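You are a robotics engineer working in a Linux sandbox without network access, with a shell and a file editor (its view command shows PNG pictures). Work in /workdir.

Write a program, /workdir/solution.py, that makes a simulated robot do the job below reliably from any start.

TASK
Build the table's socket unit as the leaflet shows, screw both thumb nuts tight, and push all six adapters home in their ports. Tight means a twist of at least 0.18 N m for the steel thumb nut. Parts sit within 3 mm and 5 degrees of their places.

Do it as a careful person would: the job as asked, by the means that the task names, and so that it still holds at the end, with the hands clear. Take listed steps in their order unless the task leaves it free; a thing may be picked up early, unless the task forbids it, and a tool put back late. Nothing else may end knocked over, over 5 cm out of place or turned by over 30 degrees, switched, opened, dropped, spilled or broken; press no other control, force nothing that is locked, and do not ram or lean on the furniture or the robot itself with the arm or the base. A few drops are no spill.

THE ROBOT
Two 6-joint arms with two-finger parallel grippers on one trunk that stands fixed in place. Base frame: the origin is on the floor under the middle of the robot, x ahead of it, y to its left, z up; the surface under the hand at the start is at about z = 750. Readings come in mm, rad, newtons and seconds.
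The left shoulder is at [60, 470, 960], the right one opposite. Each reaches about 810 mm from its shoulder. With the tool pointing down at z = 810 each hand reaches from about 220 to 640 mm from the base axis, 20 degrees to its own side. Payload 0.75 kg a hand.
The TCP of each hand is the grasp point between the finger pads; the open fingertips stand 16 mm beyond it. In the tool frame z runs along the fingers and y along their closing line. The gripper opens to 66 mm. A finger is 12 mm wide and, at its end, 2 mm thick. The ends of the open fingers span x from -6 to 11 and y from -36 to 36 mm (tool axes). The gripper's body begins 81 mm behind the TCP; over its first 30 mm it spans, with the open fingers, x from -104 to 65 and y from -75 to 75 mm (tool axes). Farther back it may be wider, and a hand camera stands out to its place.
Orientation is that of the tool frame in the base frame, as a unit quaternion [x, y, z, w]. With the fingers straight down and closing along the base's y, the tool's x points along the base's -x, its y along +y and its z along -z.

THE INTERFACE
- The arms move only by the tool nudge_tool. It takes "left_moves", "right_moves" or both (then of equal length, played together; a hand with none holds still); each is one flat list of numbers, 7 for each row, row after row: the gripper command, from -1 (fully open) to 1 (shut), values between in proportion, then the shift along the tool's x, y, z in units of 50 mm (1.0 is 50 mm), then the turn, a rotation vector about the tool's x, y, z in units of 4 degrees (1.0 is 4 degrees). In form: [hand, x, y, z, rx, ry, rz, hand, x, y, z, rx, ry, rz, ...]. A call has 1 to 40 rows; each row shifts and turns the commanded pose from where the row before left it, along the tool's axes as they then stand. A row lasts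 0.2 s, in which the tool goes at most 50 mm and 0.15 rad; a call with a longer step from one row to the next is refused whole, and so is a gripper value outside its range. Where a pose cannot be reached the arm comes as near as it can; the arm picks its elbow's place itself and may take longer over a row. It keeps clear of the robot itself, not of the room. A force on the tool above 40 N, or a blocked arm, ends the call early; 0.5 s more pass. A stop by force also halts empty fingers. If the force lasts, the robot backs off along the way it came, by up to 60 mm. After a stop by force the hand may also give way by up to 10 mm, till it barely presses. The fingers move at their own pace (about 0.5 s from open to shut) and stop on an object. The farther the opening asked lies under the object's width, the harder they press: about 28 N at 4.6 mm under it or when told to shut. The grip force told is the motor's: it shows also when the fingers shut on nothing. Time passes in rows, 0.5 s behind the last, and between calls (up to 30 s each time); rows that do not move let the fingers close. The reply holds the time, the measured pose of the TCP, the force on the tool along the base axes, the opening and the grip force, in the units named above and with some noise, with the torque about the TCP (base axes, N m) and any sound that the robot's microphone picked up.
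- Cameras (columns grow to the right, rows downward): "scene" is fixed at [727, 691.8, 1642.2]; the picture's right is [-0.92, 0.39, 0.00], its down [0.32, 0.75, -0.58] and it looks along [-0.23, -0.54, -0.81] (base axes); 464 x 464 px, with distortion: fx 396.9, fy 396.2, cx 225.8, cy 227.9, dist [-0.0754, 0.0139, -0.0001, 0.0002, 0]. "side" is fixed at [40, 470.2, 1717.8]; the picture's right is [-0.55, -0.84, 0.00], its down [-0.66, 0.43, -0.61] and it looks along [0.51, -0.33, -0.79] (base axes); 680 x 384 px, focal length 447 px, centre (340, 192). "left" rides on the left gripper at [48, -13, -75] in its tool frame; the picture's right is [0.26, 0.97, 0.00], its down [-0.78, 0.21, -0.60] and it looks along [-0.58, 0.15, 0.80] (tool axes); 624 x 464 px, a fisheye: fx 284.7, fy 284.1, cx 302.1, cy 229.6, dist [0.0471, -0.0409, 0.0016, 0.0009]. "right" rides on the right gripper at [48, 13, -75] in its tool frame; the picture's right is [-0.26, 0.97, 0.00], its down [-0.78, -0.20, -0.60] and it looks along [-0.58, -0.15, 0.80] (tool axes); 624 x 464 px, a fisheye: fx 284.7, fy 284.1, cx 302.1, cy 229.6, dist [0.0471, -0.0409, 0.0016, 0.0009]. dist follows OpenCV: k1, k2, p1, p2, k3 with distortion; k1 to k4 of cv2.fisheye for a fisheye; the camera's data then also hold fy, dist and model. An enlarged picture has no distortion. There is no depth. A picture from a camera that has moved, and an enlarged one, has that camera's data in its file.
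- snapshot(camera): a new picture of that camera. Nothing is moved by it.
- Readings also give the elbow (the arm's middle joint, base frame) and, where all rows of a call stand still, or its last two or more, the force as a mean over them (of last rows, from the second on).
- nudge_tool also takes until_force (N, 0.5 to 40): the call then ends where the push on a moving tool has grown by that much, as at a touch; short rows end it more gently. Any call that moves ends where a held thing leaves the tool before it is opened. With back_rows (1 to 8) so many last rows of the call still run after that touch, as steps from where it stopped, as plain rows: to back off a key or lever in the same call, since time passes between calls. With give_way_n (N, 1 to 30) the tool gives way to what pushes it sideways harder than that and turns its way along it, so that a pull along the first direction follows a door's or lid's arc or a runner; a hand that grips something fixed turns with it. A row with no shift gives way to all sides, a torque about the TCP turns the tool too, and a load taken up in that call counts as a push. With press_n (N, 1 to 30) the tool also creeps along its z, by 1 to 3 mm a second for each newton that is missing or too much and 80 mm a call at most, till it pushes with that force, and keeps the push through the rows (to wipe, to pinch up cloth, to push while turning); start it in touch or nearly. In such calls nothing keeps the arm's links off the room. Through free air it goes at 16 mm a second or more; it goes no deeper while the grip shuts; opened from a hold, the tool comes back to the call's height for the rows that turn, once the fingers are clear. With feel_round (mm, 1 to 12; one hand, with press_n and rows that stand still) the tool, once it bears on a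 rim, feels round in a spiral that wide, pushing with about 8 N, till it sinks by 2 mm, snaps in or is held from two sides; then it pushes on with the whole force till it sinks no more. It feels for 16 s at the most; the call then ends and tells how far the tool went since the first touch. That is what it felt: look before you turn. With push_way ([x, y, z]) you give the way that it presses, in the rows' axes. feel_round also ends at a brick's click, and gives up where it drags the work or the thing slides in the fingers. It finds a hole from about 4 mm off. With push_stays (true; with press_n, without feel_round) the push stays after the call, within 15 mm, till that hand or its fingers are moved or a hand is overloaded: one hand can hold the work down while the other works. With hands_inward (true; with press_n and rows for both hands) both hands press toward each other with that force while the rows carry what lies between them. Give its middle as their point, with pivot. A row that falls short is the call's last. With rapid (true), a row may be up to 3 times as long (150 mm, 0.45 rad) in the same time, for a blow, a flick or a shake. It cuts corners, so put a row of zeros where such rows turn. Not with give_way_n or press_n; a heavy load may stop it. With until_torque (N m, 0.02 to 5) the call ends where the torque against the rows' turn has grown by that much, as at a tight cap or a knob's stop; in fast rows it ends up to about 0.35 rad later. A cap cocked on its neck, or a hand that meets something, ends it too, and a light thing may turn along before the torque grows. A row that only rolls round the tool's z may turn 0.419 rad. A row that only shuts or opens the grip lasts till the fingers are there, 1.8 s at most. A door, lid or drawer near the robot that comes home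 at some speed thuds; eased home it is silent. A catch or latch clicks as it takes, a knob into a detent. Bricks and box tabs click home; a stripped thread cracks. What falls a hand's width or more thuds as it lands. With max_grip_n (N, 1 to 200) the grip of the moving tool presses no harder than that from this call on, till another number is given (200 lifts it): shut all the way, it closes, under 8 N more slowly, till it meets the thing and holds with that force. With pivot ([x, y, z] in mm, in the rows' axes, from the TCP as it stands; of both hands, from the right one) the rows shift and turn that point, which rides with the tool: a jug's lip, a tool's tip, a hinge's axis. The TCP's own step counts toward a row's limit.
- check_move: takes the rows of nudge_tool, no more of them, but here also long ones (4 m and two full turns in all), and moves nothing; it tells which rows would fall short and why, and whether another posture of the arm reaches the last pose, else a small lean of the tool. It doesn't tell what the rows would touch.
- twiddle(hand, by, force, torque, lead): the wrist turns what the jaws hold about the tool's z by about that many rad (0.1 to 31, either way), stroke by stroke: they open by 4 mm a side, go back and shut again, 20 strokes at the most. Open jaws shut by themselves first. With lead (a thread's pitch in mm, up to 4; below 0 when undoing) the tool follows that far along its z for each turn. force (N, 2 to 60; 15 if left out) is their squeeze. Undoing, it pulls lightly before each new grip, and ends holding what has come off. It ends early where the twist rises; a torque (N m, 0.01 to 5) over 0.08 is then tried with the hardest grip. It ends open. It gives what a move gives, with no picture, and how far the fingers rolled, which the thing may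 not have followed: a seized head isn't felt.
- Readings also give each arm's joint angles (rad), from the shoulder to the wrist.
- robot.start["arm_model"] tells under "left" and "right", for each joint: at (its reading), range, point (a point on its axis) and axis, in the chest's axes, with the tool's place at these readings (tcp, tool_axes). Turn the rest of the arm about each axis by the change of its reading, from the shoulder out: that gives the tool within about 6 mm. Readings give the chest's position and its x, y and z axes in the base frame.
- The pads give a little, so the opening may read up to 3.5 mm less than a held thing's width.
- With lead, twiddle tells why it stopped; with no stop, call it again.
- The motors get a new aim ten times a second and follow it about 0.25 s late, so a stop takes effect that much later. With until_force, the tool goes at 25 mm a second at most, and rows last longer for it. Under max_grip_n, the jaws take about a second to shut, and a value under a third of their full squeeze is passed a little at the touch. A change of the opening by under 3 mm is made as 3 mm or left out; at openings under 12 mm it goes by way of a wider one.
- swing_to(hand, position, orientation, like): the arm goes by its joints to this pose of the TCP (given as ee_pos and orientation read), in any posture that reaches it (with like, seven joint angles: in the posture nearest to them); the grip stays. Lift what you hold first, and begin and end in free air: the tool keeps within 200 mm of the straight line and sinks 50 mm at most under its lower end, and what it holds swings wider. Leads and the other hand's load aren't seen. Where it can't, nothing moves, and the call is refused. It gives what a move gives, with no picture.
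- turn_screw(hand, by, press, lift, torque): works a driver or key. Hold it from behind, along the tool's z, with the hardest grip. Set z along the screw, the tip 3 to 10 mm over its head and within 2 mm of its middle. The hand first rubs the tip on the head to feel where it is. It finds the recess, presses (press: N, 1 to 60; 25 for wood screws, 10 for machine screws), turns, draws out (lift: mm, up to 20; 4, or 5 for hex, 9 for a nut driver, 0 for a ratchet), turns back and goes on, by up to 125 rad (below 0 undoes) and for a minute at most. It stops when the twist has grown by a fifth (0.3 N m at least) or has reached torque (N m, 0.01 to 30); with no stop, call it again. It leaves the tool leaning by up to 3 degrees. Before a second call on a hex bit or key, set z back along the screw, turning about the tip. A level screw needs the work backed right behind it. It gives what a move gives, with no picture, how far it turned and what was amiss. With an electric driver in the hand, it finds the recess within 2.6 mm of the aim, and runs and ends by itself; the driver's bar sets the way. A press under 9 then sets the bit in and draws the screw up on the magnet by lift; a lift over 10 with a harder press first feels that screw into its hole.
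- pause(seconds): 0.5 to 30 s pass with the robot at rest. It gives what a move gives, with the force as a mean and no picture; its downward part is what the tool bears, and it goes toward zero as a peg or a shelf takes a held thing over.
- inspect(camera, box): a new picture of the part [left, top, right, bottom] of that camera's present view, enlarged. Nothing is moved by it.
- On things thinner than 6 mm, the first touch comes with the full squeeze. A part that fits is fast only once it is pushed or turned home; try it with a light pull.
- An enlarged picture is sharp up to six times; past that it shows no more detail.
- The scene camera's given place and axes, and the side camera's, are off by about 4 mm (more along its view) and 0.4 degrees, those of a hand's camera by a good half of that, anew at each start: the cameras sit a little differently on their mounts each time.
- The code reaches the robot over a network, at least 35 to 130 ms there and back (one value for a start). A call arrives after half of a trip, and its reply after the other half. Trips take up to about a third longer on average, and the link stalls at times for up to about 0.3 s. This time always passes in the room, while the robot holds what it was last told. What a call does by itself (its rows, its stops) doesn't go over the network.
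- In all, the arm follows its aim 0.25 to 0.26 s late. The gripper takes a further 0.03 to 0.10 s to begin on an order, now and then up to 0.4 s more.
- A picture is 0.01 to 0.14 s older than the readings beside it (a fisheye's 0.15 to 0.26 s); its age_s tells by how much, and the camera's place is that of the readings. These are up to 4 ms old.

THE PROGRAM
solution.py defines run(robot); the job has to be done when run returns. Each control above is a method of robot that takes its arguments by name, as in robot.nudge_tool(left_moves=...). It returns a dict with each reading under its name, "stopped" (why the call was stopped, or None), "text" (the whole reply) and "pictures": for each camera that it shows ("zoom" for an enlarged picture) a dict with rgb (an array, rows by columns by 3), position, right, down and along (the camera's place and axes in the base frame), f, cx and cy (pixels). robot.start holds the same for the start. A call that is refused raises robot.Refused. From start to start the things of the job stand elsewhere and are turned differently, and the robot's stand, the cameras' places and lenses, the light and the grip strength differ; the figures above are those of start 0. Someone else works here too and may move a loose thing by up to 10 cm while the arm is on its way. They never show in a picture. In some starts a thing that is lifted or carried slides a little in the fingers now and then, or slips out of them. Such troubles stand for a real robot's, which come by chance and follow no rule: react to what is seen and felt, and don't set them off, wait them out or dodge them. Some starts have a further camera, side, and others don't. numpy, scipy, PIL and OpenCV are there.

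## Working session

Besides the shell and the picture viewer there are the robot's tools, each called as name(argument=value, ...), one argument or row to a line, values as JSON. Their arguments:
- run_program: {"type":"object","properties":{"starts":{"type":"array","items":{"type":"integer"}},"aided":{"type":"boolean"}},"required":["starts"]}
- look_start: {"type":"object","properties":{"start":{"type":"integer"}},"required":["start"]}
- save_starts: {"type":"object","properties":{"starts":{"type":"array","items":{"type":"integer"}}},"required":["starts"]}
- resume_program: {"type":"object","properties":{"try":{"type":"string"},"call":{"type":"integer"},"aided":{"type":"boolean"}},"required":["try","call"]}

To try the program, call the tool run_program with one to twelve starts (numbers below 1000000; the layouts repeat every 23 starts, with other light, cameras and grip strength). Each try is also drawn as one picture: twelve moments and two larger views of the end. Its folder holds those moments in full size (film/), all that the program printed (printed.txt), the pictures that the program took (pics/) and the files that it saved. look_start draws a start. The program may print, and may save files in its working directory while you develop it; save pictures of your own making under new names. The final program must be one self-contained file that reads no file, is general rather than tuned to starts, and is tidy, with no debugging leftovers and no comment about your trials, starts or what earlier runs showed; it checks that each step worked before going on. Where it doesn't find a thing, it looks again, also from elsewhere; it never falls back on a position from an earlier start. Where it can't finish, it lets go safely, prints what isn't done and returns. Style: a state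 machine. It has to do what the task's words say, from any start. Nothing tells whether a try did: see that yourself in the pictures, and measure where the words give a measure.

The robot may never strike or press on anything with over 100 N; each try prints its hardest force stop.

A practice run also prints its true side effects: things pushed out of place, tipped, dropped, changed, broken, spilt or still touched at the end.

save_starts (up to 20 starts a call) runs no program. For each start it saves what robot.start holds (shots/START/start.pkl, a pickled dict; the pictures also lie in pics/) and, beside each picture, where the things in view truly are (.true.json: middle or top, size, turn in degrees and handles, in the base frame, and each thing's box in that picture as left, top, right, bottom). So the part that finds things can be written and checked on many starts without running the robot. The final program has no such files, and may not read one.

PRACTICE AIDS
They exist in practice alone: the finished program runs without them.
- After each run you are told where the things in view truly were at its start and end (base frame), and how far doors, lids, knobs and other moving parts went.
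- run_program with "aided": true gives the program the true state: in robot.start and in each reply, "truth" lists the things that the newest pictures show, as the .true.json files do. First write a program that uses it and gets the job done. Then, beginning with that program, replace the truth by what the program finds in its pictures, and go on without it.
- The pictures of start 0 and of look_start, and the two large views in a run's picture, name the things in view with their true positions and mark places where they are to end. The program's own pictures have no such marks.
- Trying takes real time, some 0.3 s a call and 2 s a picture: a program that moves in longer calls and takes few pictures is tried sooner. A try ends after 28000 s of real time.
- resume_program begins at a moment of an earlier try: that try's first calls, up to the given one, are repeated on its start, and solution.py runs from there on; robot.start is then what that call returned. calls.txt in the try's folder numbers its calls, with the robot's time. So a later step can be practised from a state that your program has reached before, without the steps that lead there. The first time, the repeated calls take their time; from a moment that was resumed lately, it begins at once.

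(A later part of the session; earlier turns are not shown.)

```bash
cd /workdir; cat src/70_bench.py src/75_lookout.py
```

```text
# ---------------------------------------------------------------- what stands on the table, and moving among it

PARKED = np.array([0.2, -0.3, 1.75, 0.0, 1.5, 0.3])
HOUSING_BOXES = [((-162.4, -44.8, 0), (162.4, 44.8, 3.5)), ((-153.5, -26.2, 0), (153.5, 26.2, RIM))] + [
    ((x - half, -half, 0), (x + half, half, top))
    for x in (-STUD_X, STUD_X) for half, top in ((6.5, COLLAR_TOP), (3.0, STUD_TOP))]
HOUSING_CORNERS = box_corners((-162, -45, 0), (162, 45, RIM))
TRUNK = (np.eye(4), (-300, -330, TABLE_Z), (125, 330, 1300))
UNSURVEYED = (np.eye(4), (340, -600, TABLE_Z), (900, 600, TABLE_Z + 80))
LOW_THINGS = (np.eye(4), (200, -600, TABLE_Z), (900, 600, TABLE_Z + 38))
BACK_OF_TABLE = (np.eye(4), (660, -330, TABLE_Z), (900, 330, TABLE_Z + 350))
LEAFLET_BOXES = [(shift(y=150) @ turn(X, -rad(15)), (-195, 0, 0), (195, 20, 340)), (np.eye(4), (-195, 150, 0), (195, 345, 5))]


class Trouble(Exception):
    """A step didn't work out and has to be thought over."""


class Bench:
    """Knows where things are, and takes the hands and cameras to them."""

    def __init__(self, robot):
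        self.rig = Rig(robot)
        self.arms, self.calibration = self.rig.arms, self.rig.calibration
        self.parts, self.trays = all_parts(), all_trays()
        self.housing_shape = housing_shape()
        self.fixtures = [BACK_OF_TABLE]
        self.surveyed = False

    @property
    def housing(self):
        return self.calibration.housing

    def part(self, colour, kind):
        return next(part for part in self.parts if (part.colour, part.kind) == (colour, kind))

    def lying(self, *skip):
        held = [arm.load for arm in self.arms]
        return [part for part in self.parts if part.pose is not None and part not in skip and part not in held]

    def fixed_boxes(self):
        return self.fixtures + [TRUNK] + [(self.housing, *box) for box in HOUSING_BOXES if self.housing is not None]

    def known(self, *skip):
        return self.lying(*skip) + [tray for tray in self.trays if tray.pose is not None and tray not in skip]

    def obstacles(self, *skip, more=()):
        boxes = [box for thing in self.known(*skip) for box in thing.placed_boxes()]
        return Obstacles([*self.fixed_boxes(), *boxes, *more] + [UNSURVEYED] * (not self.surveyed))

    def solids(self, *skip):
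        """What can hide a part from a camera."""
        return box_solids(self.fixed_boxes(), -0.4) + [planes for thing in self.known(*skip) for planes in thing.solids()]

    @staticmethod
    def hold(arm):
        """The pose of the held part in the tool's axes."""
        return arm.mount @ arm.load_in_view

    def balls(self, arm):
        balls = hand_balls(arm.opening)
        if arm.load is not None:
            own = arm.load.balls
            balls = np.r_[balls, np.c_[apply(self.hold(arm), own[:, :3]), own[:, 3]]]
        return balls

    def travel(self, arm, goal, rest=1):
        """Takes a hand to a pose, or to joint angles, once the other hand is out of the way."""
        for other in self.arms:
            if other is not arm and np.abs(other.joints - PARKED).max() > 0.2:
                self.swing(other, PARKED, 0)
        self.swing(arm, arm.joints_for(goal) if goal.shape == (4, 4) else goal, rest)

    def swing(self, arm, joints, rest):
        """Goes high over the table where it can. A hand that is hemmed in rises first."""
        if np.isnan(joints).any():
            raise Blocked("a pose is out of reach")
        for _ in range(3):
            for obstacles in (self.obstacles(more=[LOW_THINGS]), self.obstacles()):
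                stops = route(arm, arm.joints, joints, obstacles, self.balls(arm))
                if stops is not None:
                    self.rig.follow(arm, [q for a, b in zip(stops, stops[1:]) for q in self.rig.sweep(arm, a, b)], rest)
                    return
            self.rig.glide(arm, moved(arm.tool, (0, 0, 30)), 15)
        raise Blocked("no clear way was found")

    def spots(self, part, aside=False):
        """Poses in which a part can be laid down on the bare table, to be taken anew or to be out of the way."""
        obstacles, hood = self.obstacles(part), part.kind == "hood"
        places = np.array([shift(x, y, TABLE_Z + 8) for x in range(270, 421, 25) for y in range(-300, 301, 25)])
        reach = balls_filling((-45, -175, -8), (45, 175, 8), 8) if hood else np.array([(0, 0, 0, part.radius + 12)])
        obstacles.table = False
        gaps = obstacles.gaps(places, reach, 30)
        wishes = [(330, 90), (330, -90)] if hood else [(310, 0), (310, 90), (310, -90), (310, 220), (310, -220)]
        if aside:
            wishes = [(300, 300), (300, -300)]
        costs = [np.linalg.norm(places[:, :2, 3] - wish, axis=1) - 4 * gaps + 1e4 * (gaps < 0) for wish in wishes]
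        points = {tuple(places[cost.argmin(), :2, 3]) for cost in costs if cost.min() < 5e3}
        faces = [ON_FRONT, ON_BACK] if part.kind == "plug" else [UPRIGHT]
        if part.kind == "module" and part.pose is not None and part.pose[2, 2] < -0.5:
            faces += [ON_LEFT, ON_RIGHT]
        yaws = (-90, 90) if hood else (0,) if part.kind == "nut" else range(0, 360, 30)
        return [part.resting(face, x, y, rad(yaw)) for face in faces for x, y in sorted(points) for yaw in yaws]

    def neighbours(self, part, reach):
        """The loose parts that lie within reach of a part, the nearest first."""
        own = Obstacles(part.placed_boxes(), table=False)
        gaps = {other: own.gaps(other.pose, other.balls, reach)[0] for other in self.lying(part) if other.in_housing is None}
        return sorted((other for other in gaps if gaps[other] < reach), key=gaps.get)

    def fit_housing(self, picture, solids=(), least=0.6):
        """Where the housing lies as this picture sees it; the calibration learns from that."""
        solids = [*solids, *(planes for part in self.lying() for planes in part.solids())]
        fit = fit_shape(picture, self.housing_shape, self.housing, picture.housing_doubt, solids)
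        if fit.support < 0.88:
            afresh = self.fit_by_labels(picture, solids)
            if afresh.support > max(fit.support + 0.08, 0.8):
                fit = afresh
                if self.surveyed:
                    self.housing_may_have_slid(10.0, 30.0)
        if fit.support < least or fit.count < 40:
            return None
        seen = inverse(picture.pose) @ fit.pose
        self.learn_housing(picture, fit)
        return picture.pose @ seen

    def fit_by_labels(self, picture, solids):
        fits = [fit_shape(picture, self.housing_shape, guess, spread(guess, (5, 5, 4), (8, 8, 25)), solids)
                for guess in label_rows(picture, TABLE_Z)]
        return max([NO_FIT] + [fit for fit in fits if fit.count > 150], key=lambda fit: fit.support)

    def housing_may_have_slid(self, degrees, mm):
        self.calibration.restart(self.housing, degrees, mm)

    def learn_housing(self, picture, fit):
        self.calibration.add(picture, fit)
        for part in self.parts:
            if part.in_housing is not None:
                part.pose = self.housing @ part.in_housing

    def fit_part(self, picture, part, poses, reach, degrees=(1.0, 1.0, 4.0), depth=3.0, most=3, fine=False):
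        """The best fit of a part that lies within reach of one of the poses, which share their middle."""
        solids, middle = self.solids(part), apply(poses[0], part.middle)
        view = Overhead(picture, middle, 1.6 * part.radius + reach, part.radius / (80 if fine else 36), solids)
        fits = [NO_FIT._replace(pose=poses[0])]
        for _, pose in view.search(part.shape, poses, reach, most):
            middle = apply(pose, part.middle)
            ray = np.r_[0, 0, 0, depth * unit(middle - picture.pose[:3, 3])]
            doubt = spread(shift(*middle), degrees, 0.03 * part.radius) + np.outer(ray, ray)
            fits.append(fit_shape(picture, part.shape, pose, doubt, solids, tries=16))
        return max(fits, key=lambda fit: fit.support)

    def look_again(self, arm, part, reach=14):
        """Fits a part near where it was, from where the hand is. Tells whether it is there."""
        corners = part.middle + (1 + reach / part.radius) * (part.corners - part.middle)
        picture = self.rig.picture(arm, apply(part.pose, corners))
        angles = (0, -2, 2) if part.kind == "hood" else (0, -10, 10)
        fit = self.fit_part(picture, part, [part.turned(part.pose, Z, rad(angle)) for angle in angles], reach)
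        if fit.support > 0.5:
            part.pose = fit.pose
        return fit.support > 0.5

    def fit_load(self, picture, others=()):
        """Fits the held part, at first as if it had hardly moved in the fingers."""
        arm, best = picture.arm, None
        pads = picture.pose @ inverse(arm.mount) @ shift(z=PAD)
        for degrees, mm, handicap in (((0.7, 2.0, 0.7), (1.5, 0.8, 1.5), 0.0), ((3.0, 12.0, 3.0), (4.0, 1.0, 4.0), 0.08)):
            for guess in (arm.load_in_view, *others):
                fit = fit_shape(picture, arm.load.shape, picture.pose @ guess, spread(pads, degrees, mm), self.solids(),
                                widest=90)
                if best is None or fit.support - handicap > best.support:
                    best = fit
            if best.support > 0.7:
                break
        if best.support > 0.45:
            arm.load_in_view = inverse(picture.pose) @ best.pose
        return best

    def load_solids(self, picture):
        return [planes_in(picture.pose @ picture.arm.load_in_view, planes) for planes in picture.arm.load.shape.solids]
# ---------------------------------------------------------------- finding things

WORK_AREA = (250, -600, TABLE_Z + 20), (830, 600, TABLE_Z + 20)
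LABEL_PLACES = [(490, 0), (490, 110), (490, -110), (570, 0), (410, 0)]


def tone_map(rgb, tone):
    """From 0 to 1: how well colours suit a part."""
    hue, depth = hue_and_depth(rgb)
    if tone in HUES:
        return likeness(hue, depth, tone)
    value, plain = rgb.mean(-1), np.clip((0.3 - depth) / 0.1, 0, 1)
    if tone == "white":
        return plain * np.clip((value - 1.08) / 0.15, 0, 1)
    return plain if tone == "steel" else np.clip((0.62 - value) / 0.15, 0, 1)


def local_mean(values, weights, sigma):
    blurred = [cv2.GaussianBlur(image.astype(np.float32), (0, 0), sigma) for image in (values * weights, weights)]
    return blurred[0] / (blurred[1] + 0.05)


def promising_spots(view, part, free, most):
    """The free points of a view from above that look most like the part, with table round them."""
    size, value = min(0.25 * part.radius, 16) / view.step, view.rgb.mean(2)
    plain = tone_map(view.rgb, "steel")
    table = local_mean(plain * (value > 0.45), free, 25 / view.step)
    if part.kind == "nut":
        tone = 3.5 * np.sqrt(np.abs(cv2.cornerMinEigenVal(np.minimum(value, 1.5), 7))) * local_mean(plain, free, 2 * size) ** 3
        score = local_mean(tone, free, size)
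    else:
        tone = tone_map(view.rgb, part.tone)
        score = local_mean(tone, free, size) - local_mean(tone, free, 0.75 * part.radius / view.step)
    whole = cv2.erode(view.seen.astype(np.uint8), np.ones((13, 13), np.uint8))
    score *= whole * np.clip((table - 0.15) / 0.25, 0, 1)
    points, weights, score, spots = view.points[free], tone[free] ** 2, score[free], []
    while len(spots) < most and score.max(initial=0) > 0.28:
        peak = spot = points[score.argmax()]
        for _ in range(5):
            close = np.linalg.norm(points - spot, axis=1) < 1.1 * part.radius
            spot = np.average(points[close], axis=0, weights=weights[close] + 1e-6)
        spots.append(spot)
        score[close | (np.linalg.norm(points - peak, axis=1) < 20)] = 0
    return spots


def body_points(part, pose):
    low, high = part.shape.boxes[0]
    return apply(pose, grid(0.8 * low + 0.2 * high, 0.2 * low + 0.8 * high, 0.2 * part.radius))


def looks_like(picture, part, pose, solids):
    """Whether the picture has a part's colour where it would be in this pose, but not round it."""
    def colours_at(points):
        colours = picture.colours(picture.pixels(points)[None])[0][picture.shows(points, solids)]
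        return colours * (1.2 if part.tone == "white" else 1)

    inside = colours_at(body_points(part, pose))
    outside = colours_at(apply(pose, part.middle) + 1.2 * part.radius * np.c_[WAYS, np.zeros(len(WAYS))])
    if len(inside) == 0 or tone_map(inside, part.tone).mean() < 0.45:
        return False
    if part.tone not in HUES or len(outside) == 0:
        return True
    as_bright = outside.max(1) > 0.65 * np.median(inside.max(1))
    return (tone_map(outside, part.tone) * as_bright).mean() < 0.25


def enough_support(part):
    """The share of its edges that has to be found before a part counts as recognised."""
    return 0.64 if part.tone in HUES else 0.74 if part.kind == "nut" else 0.85


class Lookout(Bench):
    """Finds the housing and the parts with the hands' cameras."""

    def go_to_view(self, arm, poses, costs):
        """Takes a hand to the cheapest of the poses that is clear, and returns its number."""
        costs = costs + 0.12 * effort(arm.joints, arm.joints_for(poses))
        index = first_clear(poses, costs, self.obstacles(), self.balls(arm), 22)
        if index is None:
            raise Blocked("no viewpoint is clear")
        self.travel(arm, poses[index])
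        return index

    def find_housing(self, arm):
        """Looks for the housing's row of labels."""
        for x, y in LABEL_PLACES:
            poses, ways = viewpoints(arm, np.array([x, y * arm.side, TABLE_Z]), 330, 0.45)
            self.go_to_view(arm, poses, 1.2 * ways[:, 2] + 0.36 * np.abs((poses @ arm.mount)[:, 0, 0]))
            picture = self.rig.picture(arm)
            best = self.fit_by_labels(picture, [planes for part in self.lying() for planes in part.solids()])
            if best.support > 0.7:
                if self.housing is None:
                    self.calibration.restart(shift(*best.pose[:2, 3], TABLE_Z) @ turn(Z, heading(best.pose[:3, 0])))
                self.learn_housing(picture, best)
                return
        raise Trouble("the housing wasn't found")

    def calibrate(self, arm):
        """Looks at the housing from the places that tell most about this arm's errors."""
        self.find_housing(arm)
        sightings, visited = 0, [arm.joints]
        for _ in range(8):
            poses, ways = viewpoints(arm, apply(self.housing, (-50 * arm.side, 0, 15)), 240)
            poses = poses[ways[:, 2] < -0.6]
            joints = arm.joints_for(poses)
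            gains = np.array([self.calibration.gain(arm, angles) for angles in joints])
            again = sum(effort(earlier, joints) < 1.0 for earlier in visited)
            self.go_to_view(arm, poses, 5 * again - gains)
            visited.append(arm.joints)
            picture = self.rig.picture(arm, apply(self.housing, HOUSING_CORNERS))
            sightings += self.fit_housing(picture, least=0.84) is not None
            if sightings == 4:
                break
        self.fixtures = [(self.housing @ pose, low, high) for pose, low, high in LEAFLET_BOXES]

    def overviews(self, arm, cells):
        """Tool poses over the table, and how well each shows each of the cells."""
        targets = grid((330, -120 * arm.side, TABLE_Z), (730, 480 * arm.side, TABLE_Z), 140)
        poses = np.concatenate([viewpoints(arm, target, 330, 0.45)[0][::7] for target in targets])
        camera, solids = arm.camera, box_solids(self.fixtures)
        fingers = [planes_in(inverse(arm.mount), planes) for planes in finger_solids(FULL_OPENING)]
        rims = (cells[:, None] + 30 * np.array([X, -X, Y, -Y])).reshape(-1, 3)
        qualities = []
        for pose in poses @ arm.mount:
            local, rays = apply(inverse(pose), rims), pose[:3, 3] - cells
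            seen = camera.inside(camera.project(local), 20) & ~hidden(np.zeros(3), local, fingers)
            seen = seen.reshape(-1, 4).all(1) & ~hidden(pose[:3, 3], cells, solids)
            distance = np.linalg.norm(rays, axis=1)
            qualities.append(seen * np.clip((rays[:, 2] / distance - 0.5) / 0.25, 0, 1) * np.clip((560 - distance) / 160, 0, 1))
        return poses, np.array(qualities)

    def look_for(self, parts, near=None, views=14):
        """Goes from view to view over the table, at first round a point, till the parts are found."""
        cells = grid(*WORK_AREA, 58)
        wish = np.where(cells[:, 0] > 340, 1.0, 0.15)
        if near is not None:
            wish = 0.1 * wish + 4 * np.exp(-((cells - near)[:, :2] ** 2).sum(1) / 120 ** 2)
        options = {arm: self.overviews(arm, cells) for arm in self.arms}
        last = None
        for _ in range(views):
            if all(part.pose is not None for part in parts):
                break
            arm = max(self.arms, key=lambda arm: (options[arm][1] @ wish).max() * (1.6 if arm is last else 1))
            poses, qualities = options[arm]
            arm.set_grip(FULL_OPENING)
            gains = qualities @ wish
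            index = self.go_to_view(arm, poses, -3 * gains / gains.max())
            self.search_view(arm)
            wish, last = wish * (1 - 0.9 * qualities[index]), arm
            qualities[np.linalg.norm(poses[:, :3, 3] - poses[index, :3, 3], axis=1) < 50] *= 0.3

    def search_view(self, arm):
        """Takes a closer look at each spot in view that may be a missing part."""
        picture = self.rig.picture(arm)
        view, tried = Overhead(picture, (540, 0, TABLE_Z + 1), 620, 2.0), []
        for part in sorted(self.missing(), key=lambda part: (part.tone not in HUES, part.kind != "hood", part.kind == "nut")):
            for spot in promising_spots(view, part, self.unexplained(view), 2):
                if part.pose is None and not any(tone == part.tone and norm(spot - other) < 20 for tone, other in tried):
                    tried.append((part.tone, spot))
                    self.identify(arm, spot, [other for other in self.missing() if other.tone == part.tone])

    def unexplained(self, view):
        """The cells of a view from above that are seen well, and show nothing known."""
        rays = view.points - view.picture.pose[:3, 3]
        near = (np.linalg.norm(rays, axis=2) < 560) & (unit(rays)[..., 2] < -0.5)
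        near &= ((view.points > np.subtract(WORK_AREA[0], 50)) & (view.points < np.add(WORK_AREA[1], 40))).all(2)
        boxes = self.fixed_boxes() + [box for part in self.lying() for box in part.placed_boxes()]
        return near & (cv2.erode(view.shown(box_solids(boxes, 2)).astype(np.uint8), np.ones((5, 5), np.uint8)) > 0)

    def missing(self):
        return [part for part in self.parts if part.pose is None and all(arm.load is not part for arm in self.arms)]

    def identify(self, arm, spot, parts):
        """Finds out which of the parts, if any, lies between the camera and a spot of the table."""
        middle = toward(spot, (arm.tool @ arm.mount)[:3, 3], TABLE_Z + 25)
        half = max(1.5 * part.radius + 18 for part in parts)
        part, fit = self.recognise(self.rig.picture(arm, middle + half * np.array([X, -X, Y, -Y])), spot, parts)
        if part is not None:
            part.pose, part.sure = fit.pose, False
        return part

    def recognise(self, picture, spot, parts):
        """The part that fits best over a spot, with its fit. The likelier ways of lying are tried first."""
        best, solids = (0.0, None, NO_FIT), self.solids()
        for rank in range(3):
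            for part in {part.kind: part for part in reversed(parts)}.values():
                poses = [moved(pose, toward(spot, picture.pose[:3, 3], apply(pose, part.middle)[2]) * (1, 1, 0))
                         for pose in part.ways_of_lying()[rank]]
                if poses:
                    fit = self.fit_lying(picture, part, poses, leaning=rank == 1)
                    margin = fit.support - enough_support(part) - (0.0, 0.04, 0.12)[rank]
                    if margin > best[0] and fit.count > 25 and looks_like(picture, part, fit.pose, solids):
                        best = (margin, part, fit)
            if best[1] is not None and (best[2].support > 0.88 or best[1].kind != "plug"):
                break
        _, part, fit = best
        if part is None or picture.shows(body_points(part, fit.pose), solids).mean() < (0.5 if part.kind == "hood" else 0.7):
            return None, NO_FIT
        return part, fit

    def fit_lying(self, picture, part, poses, leaning):
        reach, degrees = 0.6 * part.radius + 10, (7.0, 7.0, 4.0) if leaning else (0.7, 0.7, 4.0)
        fit = self.fit_part(picture, part, poses, reach, degrees, 4.0, 5)
        if part.kind == "hood" and fit.support > 0.5:
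            fit = self.fit_part(picture, part, [fit.pose, fit.pose @ HALF_TURN], reach, degrees, 4.0, fine=True)
        return fit

    def go_near(self, part):
        """Takes the nearer hand to where its camera has a clear and close view of a part."""
        arm = min(self.arms, key=lambda arm: norm(arm.shoulder - part.centre))
        options = [viewpoints(arm, part.centre, distance + 0.7 * part.radius, 0.45) for distance in (170, 220, 280)]
        poses, ways = (np.concatenate(rows) for rows in zip(*options))
        poses, ways = poses[ways[:, 2] < -0.6], ways[ways[:, 2] < -0.6]
        eyes = (poses @ arm.mount)[:, :3, 3]
        costs = np.linalg.norm(eyes - part.centre, axis=1) / 80 + ((ways[:, 2] + 0.88) / 0.15) ** 2
        for point in body_points(part, part.pose)[::7]:
            costs += 0.3 * hidden(point, eyes, self.solids(part))
        arm.set_grip(FULL_OPENING)
        self.go_to_view(arm, poses, costs)
        return arm

    def in_plain_view(self, arm, part):
        camera = arm.tool @ arm.mount
        ray, corners = part.centre - camera[:3, 3], apply(part.pose, part.middle + 1.3 * (part.corners - part.middle))
        local = apply(inverse(camera), corners)
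        fingers = [planes_in(inverse(arm.mount), planes) for planes in finger_solids(arm.opening)]
        return (norm(ray) < 260 + part.radius and unit(ray)[2] < -0.7 and arm.camera.inside(arm.camera.project(local), 20).all()
                and not hidden(np.zeros(3), local, fingers).any()
                and hidden(camera[:3, 3], body_points(part, part.pose), self.solids(part)).mean() < 0.1)

    @staticmethod
    def in_reach_of_view(arm, part):
        return norm(apply(arm.tool, (0, 0, HOVER)) - part.centre) < 45

    def confirm(self):
        """Recognises each newly found part once more from close by, and forgets it if it isn't there."""
        while doubtful := [part for part in self.lying() if not part.sure]:
            first = max(doubtful, key=lambda part: part.centre[1])
            arm = self.go_near(first)
            for part in doubtful:
                if part is first or self.in_plain_view(arm, part):
                    spot, part.pose = toward(part.centre, (arm.tool @ arm.mount)[:3, 3], TABLE_Z), None
                    found = self.identify(arm, spot, [other for other in self.missing() if other.tone == part.tone])
                    if found is not None:
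                        found.sure = True

    def find(self, parts, near=None):
        for _ in range(3):
            if any(part.pose is None for part in parts):
                self.look_for(parts, near)
                self.confirm()

    def survey(self):
        self.find(self.parts)
        for tray in self.trays:
            tray.place_under(self.lying())
        self.surveyed = True
```

```bash
cd /workdir; cat src/80_hands.py src/85_nuts.py
```

```text
# ---------------------------------------------------------------- taking parts, laying them down, fitting them in

def entry_height(part):
    """How high above its seat a part is when it first can bear on a rim."""
    if part.kind == "plug":
        return PLUGS[part.colour].tip
    return {"module": RIM - BAY_FLOOR, "hood": STUD_TOP - ROOF_TOP + HOOD_ROOF, "nut": STUD_TOP - ROOF_TOP}[part.kind]


def planning_height(part):
    """How high above its seat the fingers need to bring a part."""
    return {"module": 2.5, "hood": 0.0, "nut": 6.0, "plug": 0.0}[part.kind]


class Hands(Lookout):
    """What the hands can do with a part."""

    def take(self, step):
        part, arm, grasp, rig = step.part, step.arm, step.grasp, self.rig
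        twist = inverse(part.pose) @ step.source
        play, _ = finger_room(self.obstacles(part), own_obstacle(part, part.pose), step.source @ grasp.pose, grasp.width)
        arm.set_grip(grasp.width + 2 * play)
        self.travel(arm, step.source @ grasp.pose @ shift(z=-HOVER))
        if not self.look_again(arm, part):
            part.lose(part.centre)
            raise Trouble(f"the {part.name} isn't where it was")
        if not still_possible(arm, grasp, part.pose @ twist, self.obstacles(part), own_obstacle(part, part.pose)):
            raise Trouble(f"the {part.name} needs another grasp")
        part.failed_grasps.append(grasp)
        tool = part.pose @ twist @ grasp.pose
        for distance, speed in ((22, 30), (7, 10), (0, 6)):
            rig.glide(arm, tool @ shift(z=-distance), speed)
        rig.set_opening(arm, 0)
        if not -4.0 < arm.opening - grasp.width < 2.5 + 40 * norm(rotvec(twist)):
            rig.set_opening(arm, grasp.width + 2 * play)
            raise Trouble(f"the fingers missed the {part.name}")
        guesses = [inverse(arm.tool) @ pose for pose in (part.pose @ twist, part.pose)]
        for hold in guesses:
            hold[1, 3] -= apply(hold @ grasp.pose, (0, 0, PAD))[1]
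        arm.load, arm.grasp, part.in_housing = part, grasp, None
        arm.load_in_view = inverse(arm.mount) @ guesses[0]
        shut = arm.tool
        for height, speed in ((16, 8), (LIFT, 20)):
            rig.glide(arm, moved(shut, (0, 0, height)), speed, free=False)
            self.check_hold(arm)
        self.look_at_load(arm, others=[inverse(arm.mount) @ hold for hold in guesses[1:] if norm(rotvec(twist)) > 0.01])
        part.failed_grasps.pop()

    def check_hold(self, arm):
        if arm.opening < arm.grasp.width - 5:
            part = arm.load
            part.lose(apply(arm.tool @ self.hold(arm), part.middle))
            arm.load = None
            raise Trouble(f"the {part.name} has left the fingers")

    def look_at_load(self, arm, others=()):
        """Finds out how the part lies in the fingers."""
        self.check_hold(arm)
        part = arm.load
        corners = part.middle + 1.25 * (part.corners - part.middle)
        picture = self.rig.picture(arm, apply(arm.tool @ self.hold(arm), corners))
        self.fit_load(picture, others)

    def held_grasp(self, arm):
        """The grasp as it has turned out; it is the poorer, the more the part has slid."""
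        pose, planned = inverse(self.hold(arm)), arm.grasp
        slid = norm(apply(pose, (0, 0, PAD)) - apply(planned.pose, (0, 0, PAD)))
        askew = angle_between(pose[:3, 1], planned.pose[:3, 1])
        return Grasp(pose, planned.width, planned.cost + (slid / 2.5) ** 2 + (askew / rad(1.5)) ** 2)

    def let_go(self, arm, pose):
        """Opens the fingers and backs the hand away from a part that stays in this pose."""
        part, rig = arm.load, self.rig
        tool = pose @ inverse(self.hold(arm))
        play, _ = finger_room(self.obstacles(part), Obstacles([], table=False), tool, arm.grasp.width, True)
        rig.sync(arm)
        rig.set_opening(arm, arm.opening + 1 + 2 * play)
        arm.load, part.pose = None, pose
        self.back_off(arm)

    def back_off(self, arm):
        self.rig.glide(arm, moved(arm.tool @ shift(z=-20), (0, 0, 2)), 10, free=False)
        self.rig.glide(arm, moved(arm.tool @ shift(z=20 - HOVER), (0, 0, 5)), 20, rest=1, free=False)

    def withdraw(self, arm):
        """Lifts a hand that is low among the things: an empty one along its fingers, a laden one straight up."""
        if arm.load is not None:
            self.check_hold(arm)
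            height = apply(arm.tool @ self.hold(arm), arm.load.corners)[:, 2].min() - TABLE_Z
            if height < 70:
                self.rig.glide(arm, moved(arm.tool, (0, 0, max(70 - height, 15))), 10, rest=1, free=False)
            self.look_at_load(arm)
        elif self.obstacles().gaps(arm.tool, hand_balls(arm.opening))[0] < 15:
            self.back_off(arm)
        if self.surveyed:
            self.housing_may_have_slid(0.7, 2.0)

    def put_away(self, arm):
        """Lays the held part on a free spot of the table, turned as it is."""
        part, pose = arm.load, arm.tool @ self.hold(arm)
        middle = apply(pose, part.middle)
        x, y, _ = min((apply(spot, part.middle) for spot in self.spots(part)), key=lambda point: norm(point - arm.shoulder))
        yaw = heading((x, y) - arm.shoulder[:2]) - heading(middle - arm.shoulder)
        self.lay_down(arm, part.resting(frame(pose[:3, :3]), x, y, 0.0 if part.kind == "hood" else yaw))

    def lay_down(self, arm, spot):
        self.travel(arm, self.tool_over(arm, spot, LIFT))
        self.look_at_load(arm)
        tool = self.tool_over(arm, spot, 0)
        self.rig.glide(arm, moved(tool, (0, 0, 10)), 15, free=False)
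        self.check_hold(arm)
        self.rig.press(arm, moved(tool, (0, 0, -3)), 4, apply(spot, arm.load.middle), 6)
        self.let_go(arm, moved(spot, (arm.tool[:3, 3] - tool[:3, 3]) * (1, 1, 0)))

    def tool_over(self, arm, seat, height):
        return moved(seat, (0, 0, height)) @ inverse(self.hold(arm))

    def offset(self, arm, seat):
        """Where the held part is against its seat: how far beside it, and how high above it."""
        x, y, z = (inverse(seat) @ arm.tool @ self.hold(arm))[:3, 3]
        return np.hypot(x, y), z

    def sight_seat(self, arm, own_seat):
        """Where a seat lies as the camera sees it from here."""
        self.look_at_load(arm)
        picture = self.rig.picture(arm, apply(self.housing, HOUSING_CORNERS))
        housing = self.fit_housing(picture, self.load_solids(picture))
        return (self.housing if housing is None else housing) @ own_seat

    def push(self, arm, seat, height, newtons):
        """Pushes the held part down toward a height over its seat; returns the height that it has got to."""
        self.rig.press(arm, self.tool_over(arm, seat, height), newtons, seat[:3, 3])
        self.check_hold(arm)
        return self.offset(arm, seat)[1]

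    def sink(self, arm, seat, newtons):
        """Pushes the held part down for as long as it gives way; returns the height that it has got to."""
        height = self.offset(arm, seat)[1]
        for _ in range(8):
            before, height = height, self.push(arm, seat, max(height - 3, 0), newtons)
            if before - height < 0.8 or before < 3 or self.rig.snapped():
                break
        return height

    def feel(self, arm, seat):
        self.rig.feel(arm, 9, 3)
        self.check_hold(arm)
        return self.offset(arm, seat)

    def start_in(self, arm, own_seat):
        """Gets the held part past the rim of its place. Returns the seat's pose in the room."""
        part, rig = arm.load, self.rig
        entry, seat = entry_height(part), self.housing @ own_seat
        self.travel(arm, self.tool_over(arm, seat, LIFT + 3))
        for attempt in range(7):
            if attempt:
                rig.glide(arm, moved(arm.tool, (0, 0, max(entry + 8 - self.offset(arm, seat)[1], 5))), 8, free=False)
                self.housing_may_have_slid(0.3, 1.0)
            self.check_hold(arm)
            rig.glide(arm, self.tool_over(arm, seat, entry + 20), 15)
            rig.glide(arm, self.tool_over(arm, seat, entry + 13), 6, rest=1)
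            seat = self.sight_seat(arm, own_seat)
            goal = moved(seat, (0, 0, planning_height(part)))
            if not still_possible(arm, self.held_grasp(arm), goal, self.obstacles(), own_obstacle(part, goal), True):
                raise Trouble(f"the {part.name} has shifted in the fingers")
            for height in (9, 6, 3):
                rig.glide(arm, self.tool_over(arm, seat, entry + height), 4)
            rig.glide(arm, self.tool_over(arm, seat, entry - 1), 3, free=False)
            for newtons in (3, 6, 9) if part.kind == "plug" else (3,):
                if self.push(arm, seat, entry - 2, newtons) < entry - 4 and self.offset(arm, seat)[0] < 4:
                    return seat
            if self.offset(arm, seat)[0] < 2.2 + 0.3 * attempt:
                beside, height = self.feel(arm, seat)
                if height < entry - 4 and beside < 4.5:
                    return seat
        raise Trouble(f"the {part.name} doesn't go in")

    def insert(self, arm, own_seat):
        """Fits the held part into a seat and lets go of it. Tells whether it snapped in."""
        part, rig = arm.load, self.rig
        rig.sounds.clear()
        seat = self.start_in(arm, own_seat)
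        if part.kind == "plug":
            for newtons in (10, 15, 20, 25, 30):
                if rig.snapped() or self.sink(arm, seat, newtons) < -5:
                    break
        else:
            for _ in range(4):
                if self.sink(arm, seat, 4) < planning_height(part) + 3.5:
                    break
                self.feel(arm, seat)
        snapped = rig.snapped()
        self.housing_may_have_slid(0.3, 1.0)
        seat = self.sight_seat(arm, own_seat)
        beside, height = self.offset(arm, seat)
        lean = angle_between((arm.tool @ self.hold(arm))[:3, 2], Z)
        deep_enough = entry_height(part) - 3.5 if part.kind == "plug" else planning_height(part) + 4.5
        if not snapped and (beside > 4.5 or height > deep_enough or lean > rad(9)):
            raise Trouble(f"the {part.name} doesn't go all the way in")
        part.in_housing = own_seat @ shift(z=max(height, 0) if part.kind in ("nut", "plug") and not snapped else 0)
        self.let_go(arm, self.housing @ part.in_housing)
        return snapped

    def is_in_place(self, arm, part):
        """Looks whether a part still is where it was put into the housing. If not, it counts as a loose one."""
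        self.housing_may_have_slid(0.2, 0.7)
        housing = self.fit_housing(self.rig.picture(arm, apply(self.housing, HOUSING_CORNERS)))
        expected = (self.housing if housing is None else housing) @ part.in_housing
        if not self.look_again(arm, part, 6):
            part.lose(part.centre)
            return False
        miss = part.centre - apply(expected, part.middle)
        if norm(miss[:2]) > 4.5 or abs(miss[2]) > 6 or angle_between(part.pose[:3, 2], Z) > rad(8):
            part.in_housing, part.done = None, False
            return False
        part.pose = self.housing @ part.in_housing
        return True

    def press_home(self, plug):
        """Pushes on the top of a plug that stands in its port, with shut fingers. Tells whether it snapped in."""
        rig, top = self.rig, PLUGS[plug.colour].height
        tools = np.array([shift(z=top) @ hand_pointing(rad(yaw), rad(tilt)) @ shift(z=-16)
                          for yaw in range(0, 360, 15) for tilt in range(0, 41, 5)])
        home = self.housing @ shift(*plug.in_housing[:2, 3], plug.seats[0][2, 3])
        arm, tool = self.best_tool(home @ tools, hand_balls(0), self.obstacles(plug))
        arm.set_grip(0)
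        self.travel(arm, moved(tool, (0, 0, LIFT)))
        housing = self.fit_housing(rig.picture(arm, apply(self.housing, HOUSING_CORNERS)))
        if housing is not None:
            tool = housing @ inverse(self.housing) @ tool
        height = plug.pose[2, 3] - home[2, 3]
        for rise, speed in ((15, 20), (8, 6), (4, 4)):
            rig.glide(arm, moved(tool, (0, 0, height + rise)), speed)
        rig.sounds.clear()
        for newtons in (3, 8, 14, 20, 25, 30, 33):
            stopped = rig.press(arm, moved(tool, (0, 0, max(height - 2, 0))), newtons, apply(tool, (0, 0, 16)))
            height = arm.tool[2, 3] - tool[2, 3]
            if stopped or rig.snapped() or height < -4:
                break
        rig.sync(arm)
        rig.glide(arm, moved(arm.tool, (0, 0, LIFT)), 15, rest=1, free=False)
        self.housing_may_have_slid(0.3, 1.0)
        return arm, rig.snapped()

    def best_tool(self, tools, balls, obstacles):
        """The arm and the one of the tool poses that is most upright, well within reach and clear."""
        rooms = np.array([arm.room_left(ways_in_and_out(tools)).min(1) for arm in self.arms])
        costs = np.where(rooms > 0, 10 * (1 + tools[:, 2, 2]) + np.exp(-np.abs(rooms) / 0.1), np.inf)
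        index = first_clear(tools, costs.min(0), obstacles, balls, 2.0)
        if index is None:
            raise Trouble("no hand can get there")
        return self.arms[costs[:, index].argmin()], tools[index]
# ---------------------------------------------------------------- screwing the thumb nuts down

STROKE_STEP = 7.5
NUT_PLAY = 2 * NUT_RADIUS + 9
TIGHT = 0.42


class Fitter(Hands):
    """Turns a nut stroke by stroke. Where the hand can't stand upright over a stud, it circles it aslant."""

    def stroke_for(self, nut):
        """An arm, and a row of its tool's poses that turns clockwise round a nut on its stud."""
        obstacles, stud = self.obstacles(nut), self.housing @ shift(*nut.seats[0][:2, 3])
        best = (np.inf, None, None)
        for arm, tilt, tips in itertools.product(self.arms, range(-40, 41, 5), (5.0, 9.0)):
            level = ROOF_TOP + tips + (16 - PAD) * np.cos(rad(tilt)) + 5.5 * np.sin(rad(abs(tilt)))
            tools = np.array([stud @ pinch((0, 0, level), yaw, tilt) for yaw in np.arange(360, -181, -STROKE_STEP)])
            room = arm.room_left(ways_in_and_out(tools)).min(1)
            room[room > 0] *= obstacles.gaps(tools[room > 0], hand_balls(NUT_PLAY), 5) > 1
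            joints = arm.joints_for(tools)
            for count in (17, 13, 11, 9, 7):
                rooms, rows = sliding_window_view(room, count).min(1), sliding_window_view(joints, count, 0)
                even = (rooms > 0.01) & (np.nan_to_num(np.abs(np.diff(rows)), nan=9).max((1, 2)) < 0.4)
                costs = ((tilt / 25) ** 2 + np.exp(-np.abs(rooms) / 0.08) + 14 / count + 0.08 * tips
                         + 8 * np.ptp(rows[:, 1], axis=1))
                first = np.where(even, costs, np.inf).argmin()
                if even[first] and costs[first] < best[0]:
                    best = (costs[first], arm, tools[first:first + count])
        if best[1] is None:
            raise Trouble(f"the {nut.name} is out of reach")
        return best[1:]

    def grip_nut(self, arm, tool, way_there):
        """Comes down on the nut from the end of a way, and shuts the fingers on it."""
        down = [arm.joints_for(moved(tool, (0, 0, height))) for height in (5, 3, 1.5, 0.5, 0)]
        self.rig.follow(arm, [*way_there, *down])
        self.rig.set_opening(arm, 0)
        if abs(arm.opening + 1.3 - 2 * NUT_RADIUS) > 2:
            self.rig.set_opening(arm, NUT_PLAY)
            raise Trouble("the fingers missed the nut")

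    def run_down(self, arm, tools):
        """Makes one stroke. Tells whether the nut has begun to bear."""
        path = list(arm.joints_for(tools))
        stopped = self.rig.wind(arm, path[0], path[1:], 3.0, 1, until_torque=0.15)
        return bool(stopped) or arm.torque[2] > 0.25

    def pull_tight(self, arm, tools):
        """Turns on in small steps while the twist is too low. Tells whether it got high enough."""
        before = arm.joints_for(tools[0])
        for step in np.arange(1, 16) * 2 / STROKE_STEP:
            joints = arm.joints_for(between(tools[int(step)], tools[int(step) + 1], step % 1))
            if self.rig.wind(arm, before, [joints], 10.0, 2):
                return False
            if arm.torque[2] > TIGHT:
                return True
            before = joints
        return False

    def tighten(self, nut):
        """Turns a nut down its stud till it is tight. Returns the arm that did it."""
        rig = self.rig
        arm, tools = self.stroke_for(nut)
        arm.set_grip(NUT_PLAY)
        self.travel(arm, tools[0] @ shift(z=-HOVER))
        housing = self.fit_housing(rig.picture(arm, apply(self.housing, HOUSING_CORNERS)))
        if housing is not None:
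            tools = housing @ inverse(self.housing) @ tools
        raised = shift(z=7) @ tools
        rig.glide(arm, raised[0] @ shift(z=-18), 20)
        way_there, bearing = rig.line(arm, arm.tool, raised[0], 8), False
        for _ in range(round(11 * 360 / STROKE_STEP / (len(tools) - 1))):
            self.grip_nut(arm, tools[0], way_there)
            tight = bearing and self.pull_tight(arm, tools)
            bearing = not bearing and self.run_down(arm, tools)
            reached = np.abs(arm.joints_for(tools) - arm.joints).max(1).argmin()
            if tight or not arm.aim_known:
                rig.sync(arm)
            rig.set_opening(arm, NUT_PLAY)
            if tight:
                self.back_off(arm)
                nut.in_housing = nut.seats[0]
                self.housing_may_have_slid(2.0, 4.0)
                return arm
            way_there = list(arm.joints_for(raised[reached::-1]))
        raise Trouble(f"the {nut.name} doesn't get tight")
```

```bash
cd /workdir; cat src/90_job.py; cat dev/tr.py dev/whole.py dev/ed.py dev/lg.py
```

```text
# ---------------------------------------------------------------- the job, as a state machine

class Job:
    """Each state is a method that does its step and returns the name of the next state."""

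    PATIENCE = 12

    def __init__(self, robot):
        self.hands = Fitter(robot)
        self.state = "calibrate"
        self.part = self.step = self.arm = None
        self.troubles = {}
        self.moved_aside = []
        self.calibrated, self.reviewed = [], []

    def run(self):
        while self.state != "end":
            try:
                self.state = getattr(self, self.state)()
            except (Trouble, Blocked, np.linalg.LinAlgError) as trouble:
                self.state = self.note(trouble)

    def note(self, trouble):
        self.troubles.setdefault(self.part, []).append(str(trouble))
        if self.state in ("give_up", "finish"):
            return "finish" if self.state == "give_up" else "report"
        return "recover" if len(self.troubles[self.part]) < self.PATIENCE else "give_up"

    def holder(self):
        return next((arm for arm in self.hands.arms if arm.load is not None), None)

    def calibrate(self):
        for arm in self.hands.arms:
            if arm not in self.calibrated:
                self.hands.calibrate(arm)
                self.calibrated.append(arm)
        return "survey"

    def survey(self):
        self.hands.survey()
        return "choose"

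    def choose(self):
        """The first part in the leaflet's order that isn't done, and what it needs next."""
        self.part = next((part for part in self.hands.parts if not part.done), None)
        if self.part is None:
            return "review"
        if self.holder() is not None:
            return "plan"
        if self.part.pose is None:
            return "find"
        return "plan" if self.part.in_housing is None else "check"

    def find(self):
        self.hands.find([self.part], self.part.last_seen)
        if self.part.pose is None:
            raise Trouble(f"the {self.part.name} wasn't found")
        return "choose"

    def plan(self):
        """Finds the next carry: of the part itself, or of one that is in its way."""
        hands, arm = self.hands, self.holder()
        if arm is not None:
            hands.check_hold(arm)
            arm.grasp = hands.held_grasp(arm)
            parts = [arm.load]
        else:
            near = [part for part in hands.neighbours(self.part, 40) if part not in self.moved_aside]
            leaning = [part for part in hands.neighbours(self.part, 5) if part in near and part.leans()]
            parts = [*leaning, self.part, *near[:2]]
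        for part in parts:
            steps = self.carries(part, arm)
            if steps is not None:
                self.step, self.arm = steps[0], steps[0].arm
                return "take" if arm is None else "insert" if self.step.last and part is self.part else "lay_down"
        if arm is None:
            self.part.lose(self.part.centre)
        raise Trouble(f"no way was found to handle the {self.part.name}")

    def carries(self, part, arm):
        hands, held = self.hands, None if arm is None else (arm, arm.grasp)
        if part is not self.part:
            return plan_carries(part, hands.arms, hands.spots(part, aside=True), [], hands.obstacles(part), held)
        goals = [moved(hands.housing @ seat, (0, 0, planning_height(part))) for seat in part.seats]
        return plan_carries(part, hands.arms, goals, hands.spots(part), hands.obstacles(part), held)

    def take(self):
        self.hands.take(self.step)
        return "plan"

    def lay_down(self):
        self.hands.lay_down(self.arm, self.step.goal)
        if self.step.part is not self.part:
            self.moved_aside.append(self.step.part)
        return "choose"

    def insert(self):
        goal = inverse(self.hands.housing) @ self.step.goal
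        self.part.fast = self.hands.insert(self.arm, min(self.part.seats, key=lambda seat: norm(seat[:3, 0] - goal[:3, 0])))
        return "check"

    def check(self):
        part = self.part
        if not self.hands.in_reach_of_view(self.arm, part):
            self.arm = self.hands.go_near(part)
        if not self.hands.is_in_place(self.arm, part):
            raise Trouble(f"the {part.name} didn't stay in its place")
        if part.kind in ("nut", "plug") and not part.fast:
            return "tighten" if part.kind == "nut" else "press_home"
        part.done = True
        return "choose"

    def tighten(self):
        self.arm, self.part.fast = self.hands.tighten(self.part), True
        return "check"

    def press_home(self):
        self.arm, self.part.fast = self.hands.press_home(self.part)
        if not self.part.fast:
            raise Trouble(f"the {self.part.name} doesn't snap in")
        self.part.in_housing[2, 3] = self.part.seats[0][2, 3]
        return "check"

    def review(self):
        """Looks once more at each adapter, as later ones may have disturbed it."""
        hands = self.hands
        for part in hands.parts:
            if part.kind == "plug" and part not in self.reviewed:
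                self.part = part
                self.reviewed.append(part)
                if not hands.in_plain_view(self.arm, part):
                    self.arm = hands.go_near(part)
                if not hands.is_in_place(self.arm, part):
                    raise Trouble(f"the {part.name} isn't in its place any more")
        return "finish"

    def recover(self):
        """Gets the hands out from among the things, to start afresh."""
        for arm in self.hands.arms:
            self.hands.withdraw(arm)
        if len(self.calibrated) < len(self.hands.arms):
            return "calibrate"
        return "choose" if self.hands.surveyed else "survey"

    def give_up(self):
        arm = self.holder()
        if arm is not None:
            self.hands.withdraw(arm)
            self.hands.put_away(arm)
        return "finish"

    def finish(self):
        for arm in self.hands.arms:
            self.hands.withdraw(arm)
            self.hands.swing(arm, PARKED, 0)
        return "report"

    def report(self):
        left = [part.name for part in self.hands.parts if not part.done]
        if left:
            print(f"Not done: {', '.join(left)}. The last trouble: {self.troubles[self.part][-1]}.")
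        else:
            print("The socket unit is built, both nuts are tight and all six adapters are home.")
        return "end"


def run(robot):
    Job(robot).run()
"tracing harness round the real program"
from world import *
import functools,copy
def deg(T): return np.degrees(rotvec(T))
def txt(r): return ' | '.join(l for l in r['text'].split('\n') if l and not any(l.startswith(k) for k in('left_','right_','chest','time_s','stops so far','left joints','right joints')))[:150]
def now(): return '%6.1f'%G.get('t',0)
def relseat(b,arm):
    if arm.load is None: return ''
    W=arm.tool@b.hold(arm); S=G.get('seat')
    if S is None or norm(S[:2,3]-W[:2,3])>25: return 'at '+str(W[:3,3].round())
    return 'rel '+fp(inverse(S)@W)
def tru(b,part,pose=None):
    spy=G['spy']; pose=part.pose if pose is None else pose
    if not getattr(spy,'things',None) or pose is None: return ''
    lo,hi=part.corners.min(0),part.corners.max(0); c=apply(pose,(lo+hi)/2)
    t=min(spy.things,key=lambda t:norm(np.subtract(t['centre'],c))); return f"TRUE {t['name']} {t['centre']} y{t['yaw']} t{t['tilt']}"
def wrap_(cls,name,after):
    f=getattr(cls,name); f=getattr(f,'__wrapped__',f)
    @functools.wraps(f)
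    def g(s,*a,**k):
        r=f(s,*a,**k); after(s,r,*a,**k); return r
    setattr(cls,name,g)
def addfit(picture,shape,pose):
    if getattr(picture,'kept',None) is not None and pose is not None: G['pics'][picture.kept].fits.append((shape,pose))
def trunut(): return ''
def install():
    def on_call(s,r,control,**k):
        G['t']=r.get('time_s') or G.get('t',0); x=txt(r) if control not in('snapshot','inspect') else ''
        if x and G.get('verbose',1): print(now(),'      !',control,x)
    wrap_(Rig,'call',on_call)
    def on_pic(s,P,arm,*a,**k):
        j=G.get('job'); keep(P,f"{j.state} {j.part.name if j.part else ''}" if j else ''); P.kept=len(G['pics'])-1; Q=G['pics'][-1]; Q.fits=[]; Q.arm.load=Q.arm.grasp=None
        Q.rgb=cv2.imencode('.jpg',Q.rgb,[1,95])[1]
    wrap_(Rig,'picture',on_pic)
    B=lambda:G['job'].hands
    def on_part(s,f,P,part,poses,*a,**k):
        addfit(P,part.name,f.pose); print(now(),f'    #{P.kept} {part.name} sup {f.support:.2f} n {f.count} moved',f.pose[:3,3]-poses[0][:3,3],deg(f.pose@inverse(poses[0])).round(1),tru(s,part,f.pose))
    wrap_(Bench,'fit_part',on_part)
    f0=getattr(Bench.fit_load,'__wrapped__',Bench.fit_load)
    def fit_load(s,P,*a,**k):
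        arm=P.arm; old=s.hold(arm); f=f0(s,P,*a,**k); d=shift(z=-PAD)@arm.mount@inverse(P.pose)@f.pose@inverse(old)@shift(z=PAD); addfit(P,arm.load.name,f.pose)
        print(now(),f'    #{P.kept} load sup {f.support:.2f} n {f.count} change',fp(d),'w %.1f'%arm.opening,tru(s,arm.load,f.pose)); return f
    fit_load.__wrapped__=f0; Bench.fit_load=fit_load
    def on_h(s,H,P,*a,**k):
        addfit(P,'housing',H); print(now(),f'    #{P.kept} housing',None if H is None else fp(inverse(s.housing)@H))
    wrap_(Bench,'fit_housing',on_h)
    def on_ident(s,r,arm,spot,parts): print(now(),'  identify',parts[0].tone,spot[:2],'->',[r.name] if r else [])
    wrap_(Lookout,'identify',on_ident)
    wrap_(Lookout,'go_near',lambda s,r,part:print(now(),'  near',part.name))
    wrap_(Lookout,'search_view',lambda s,r,arm:print(now(),'  view',arm.name,(arm.tool@arm.mount)[:3,3].round(),'missing',[p.name for p in s.missing()]))
    def on_seat(s,S,arm,*a,**k): G['seat']=S; print(now(),'    seat',relseat(s,arm))
    wrap_(Hands,'sight_seat',on_seat)
    def on_glide(s,r,arm,goal,speed=30,*a,**k):
        if speed<=6: print(now(),'    crept',(arm.tool[:3,3]-goal[:3,3]).round(1),deg(arm.tool@inverse(goal)).round(1),relseat(B(),arm))
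    wrap_(Rig,'glide',on_glide)
    wrap_(Rig,'press',lambda s,r,arm,goal,n,*a,**k:print(now(),f'    press {n}',relseat(B(),arm),'F',arm.force.round()))
    wrap_(Rig,'feel',lambda s,r,arm,*a,**k:print(now(),'    feel',relseat(B(),arm),'F',arm.force.round()))
    def on_open(s,r,arm,o):
        if o==0: print(now(),f'    shut {arm.opening} {arm.squeeze}')
    wrap_(Rig,'set_opening',on_open)
    def on_wind(s,r,arm,start,path,*a,**k):
        d=arm.tool@inverse(arm.pose_at(path[-1])); print(now(),'    stroke',len(path),'err',(arm.tool[:3,3]-arm.pose_at(path[-1])[:3,3]).round(1),'lag %.1f'%deg(d)[2],'Mz %.2f'%arm.torque[2],'w',arm.opening,'F',arm.force.round(),trunut())
    wrap_(Rig,'wind',on_wind)
    wrap_(Fitter,'stroke_for',lambda s,r,nut:print(now(),'  strokes',r[0].name,len(r[1]),'tilt %.0f'%np.degrees(np.arccos(-r[1][0,2,2])),'z %.1f'%r[1][0,2,3]))
    wrap_(Hands,'is_in_place',lambda s,r,arm,part:r or print(now(),'  NOT IN PLACE',part.name))
def sdesc(st):
    T=st.goal@st.grasp.pose; S=st.source@st.grasp.pose; sl=lambda T:f"{np.degrees(np.arccos(-T[2,2].clip(-1,1))):.0f}{'H' if T[2,0]>0 else 'L'}"
    p=st.part; tw=np.degrees(norm(rotvec(inverse(p.pose)@st.source))) if G['job'].state=='take' else 0
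    return f"{'' if p is G['job'].part else 'ASIDE '+p.name+' '}{st.arm.name} w{st.grasp.width:.0f} {sl(S)}{f'~{tw:.0f}' if tw>1 else ''}>{sl(T)} to {st.goal[:2,3].round()}"
def drive(job,spy,stop=lambda job:False):
    os.makedirs('ck',exist_ok=True); G['job']=job; G['spy']=job.hands.rig.robot=spy; install()
    while job.state!='end' and not stop(job):
        if job.state in('choose','insert','tighten','find','review','press_home'):
            os.makedirs('ck',exist_ok=True); pickle.dump(job,open(f'ck/{spy.n:04d}.pkl','wb'))
        if job.state not in('plan','choose'): print(now(),f'[{spy.n}] {job.state.upper()}',job.part.name if job.part else '',sdesc(job.step) if job.state in('take','insert','lay_down') else '')
        try: job.state=getattr(job,job.state)()
        except (Trouble,Blocked,np.linalg.LinAlgError) as t: print(now(),'  TROUBLE',t); job.state=job.note(t)
    pickle.dump(job,open(f'ck/{spy.n:04d}.pkl','wb')); print(now(),f'[{spy.n}] stop',job.state)
def report(b,i):
    T=truth_list(i); E=[]
    for p in b.parts:
        if p.pose is None: print('R MISSING',p.name); continue
        lo,hi=p.corners.min(0),p.corners.max(0); c=apply(p.pose,(lo+hi)/2); t=min(T,key=lambda t:norm(c-t['centre']))
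        E.append((p,t,c-t['centre'],np.degrees(np.arccos(p.pose[2,2].clip(-1,1)))))
    m=np.median([e[2] for e in E],0); print('R shift',m.round(1),'odd:',*[f"{p.name}={t['name']} {(e-m).round()} t{tl:.0f}/{t['tilt']};" for p,t,e,tl in E if norm(e-m)>6 or abs(tl-t['tilt'])>4 or (p.kind=='module')!=('module' in t['name'])])
    print('trays',[None if t.pose is None else fp(t.pose) for t in b.trays],'housing',fp(b.housing))
def reload_job(run,n):
    job=pickle.load(open(f'/workdir/runs/{run}/ck/{n:04d}.pkl','rb')); b=job.hands; b.housing_shape=housing_shape()
    for p,q in zip(b.parts,all_parts()):
        for k,v in q.__dict__.items():
            if k not in p.__dict__ or k in('shape','grasps','boxes','corners','middle','balls','radius','pieces','seats'): p.__dict__[k]=v
    return job
import sys; sys.path.insert(0,'/workdir/dev')
from tr import *
@logged
def run(robot):
    spy=Spy(robot); job=Job(spy); drive(job,spy,lambda j:j.state=='choose')
    if robot.start.get('truth'): report(job.hands,layout_of(spy))
    drive(job,spy)
def sub(path,a,b,count=1):
    if not path.startswith('/'):
        import glob; path=glob.glob('/workdir/src/'+path+'*')[0]
    s=open(path).read(); assert a in s,(path,a); open(path,'w').write(s.replace(a,b,count))
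def cut(path,a,b,new):
    "replace from marker a up to (not including) marker b; b=None: to the end"
    if not path.startswith('/'):
        import glob; path=glob.glob('/workdir/src/'+path+'*')[0]
    s=open(path).read(); i=s.index(a); j=len(s) if b is None else s.index(b,i+1); open(path,'w').write(s[:i]+new+s[j:])
"lg.py RUN [t0 [t1]] [-pattern to drop] [+pattern to keep only]"
import sys,re,glob
a=sys.argv[2:]; nums=[float(x) for x in a if re.fullmatch(r'[\d.]+',x)]+[0,1e9][len([x for x in a if re.fullmatch(r'[\d.]+',x)]):]
drop=[x[1:] for x in a if x[0]=='-']; only=[x[1:] for x in a if x[0]=='+']
for f in sorted(glob.glob(f'/workdir/runs/{sys.argv[1]}*/log.txt')):
    print('==',f.split('/')[-2]); t=0
    for l in open(f):
        m=re.match(r'\s*(\d+\.\d) ',l); t=float(m.group(1)) if m else t
        if not nums[0]<=t<=nums[1] or re.search(r'! \w+ stops so far[^|]*$',l) or any(re.search(d,l) for d in drop): continue
        if only and not any(re.search(o,l) for o in only): continue
        l=re.sub(r'stops so far[^|]*\|','',l); l=re.sub(r'TRUE [a-z ]+','T',l); l=re.sub(r'(\d)\.0\b',r'\1',l); l=re.sub(r'(\d)\.(?=[ \]])',r'\1',l); l=re.sub(r'(\.\d)\d+',r'\1',l) if 'sup' not in l else re.sub(r'(?<!sup \d)(\.\d)\d+',r'\1',l)
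        l=re.sub(r'nudge_tool the \w+ tool went since the first touch:','went',l); l=re.sub(r'stopped in row \d+ \(\w+ hand\):','stop:',l); l=re.sub(r'-0(?=[ \]])','0',l)
        print(re.sub(r'\s+',' ',l).replace('[ ','[').replace(' ]',']').replace(', ',' ').strip()[:150])
```

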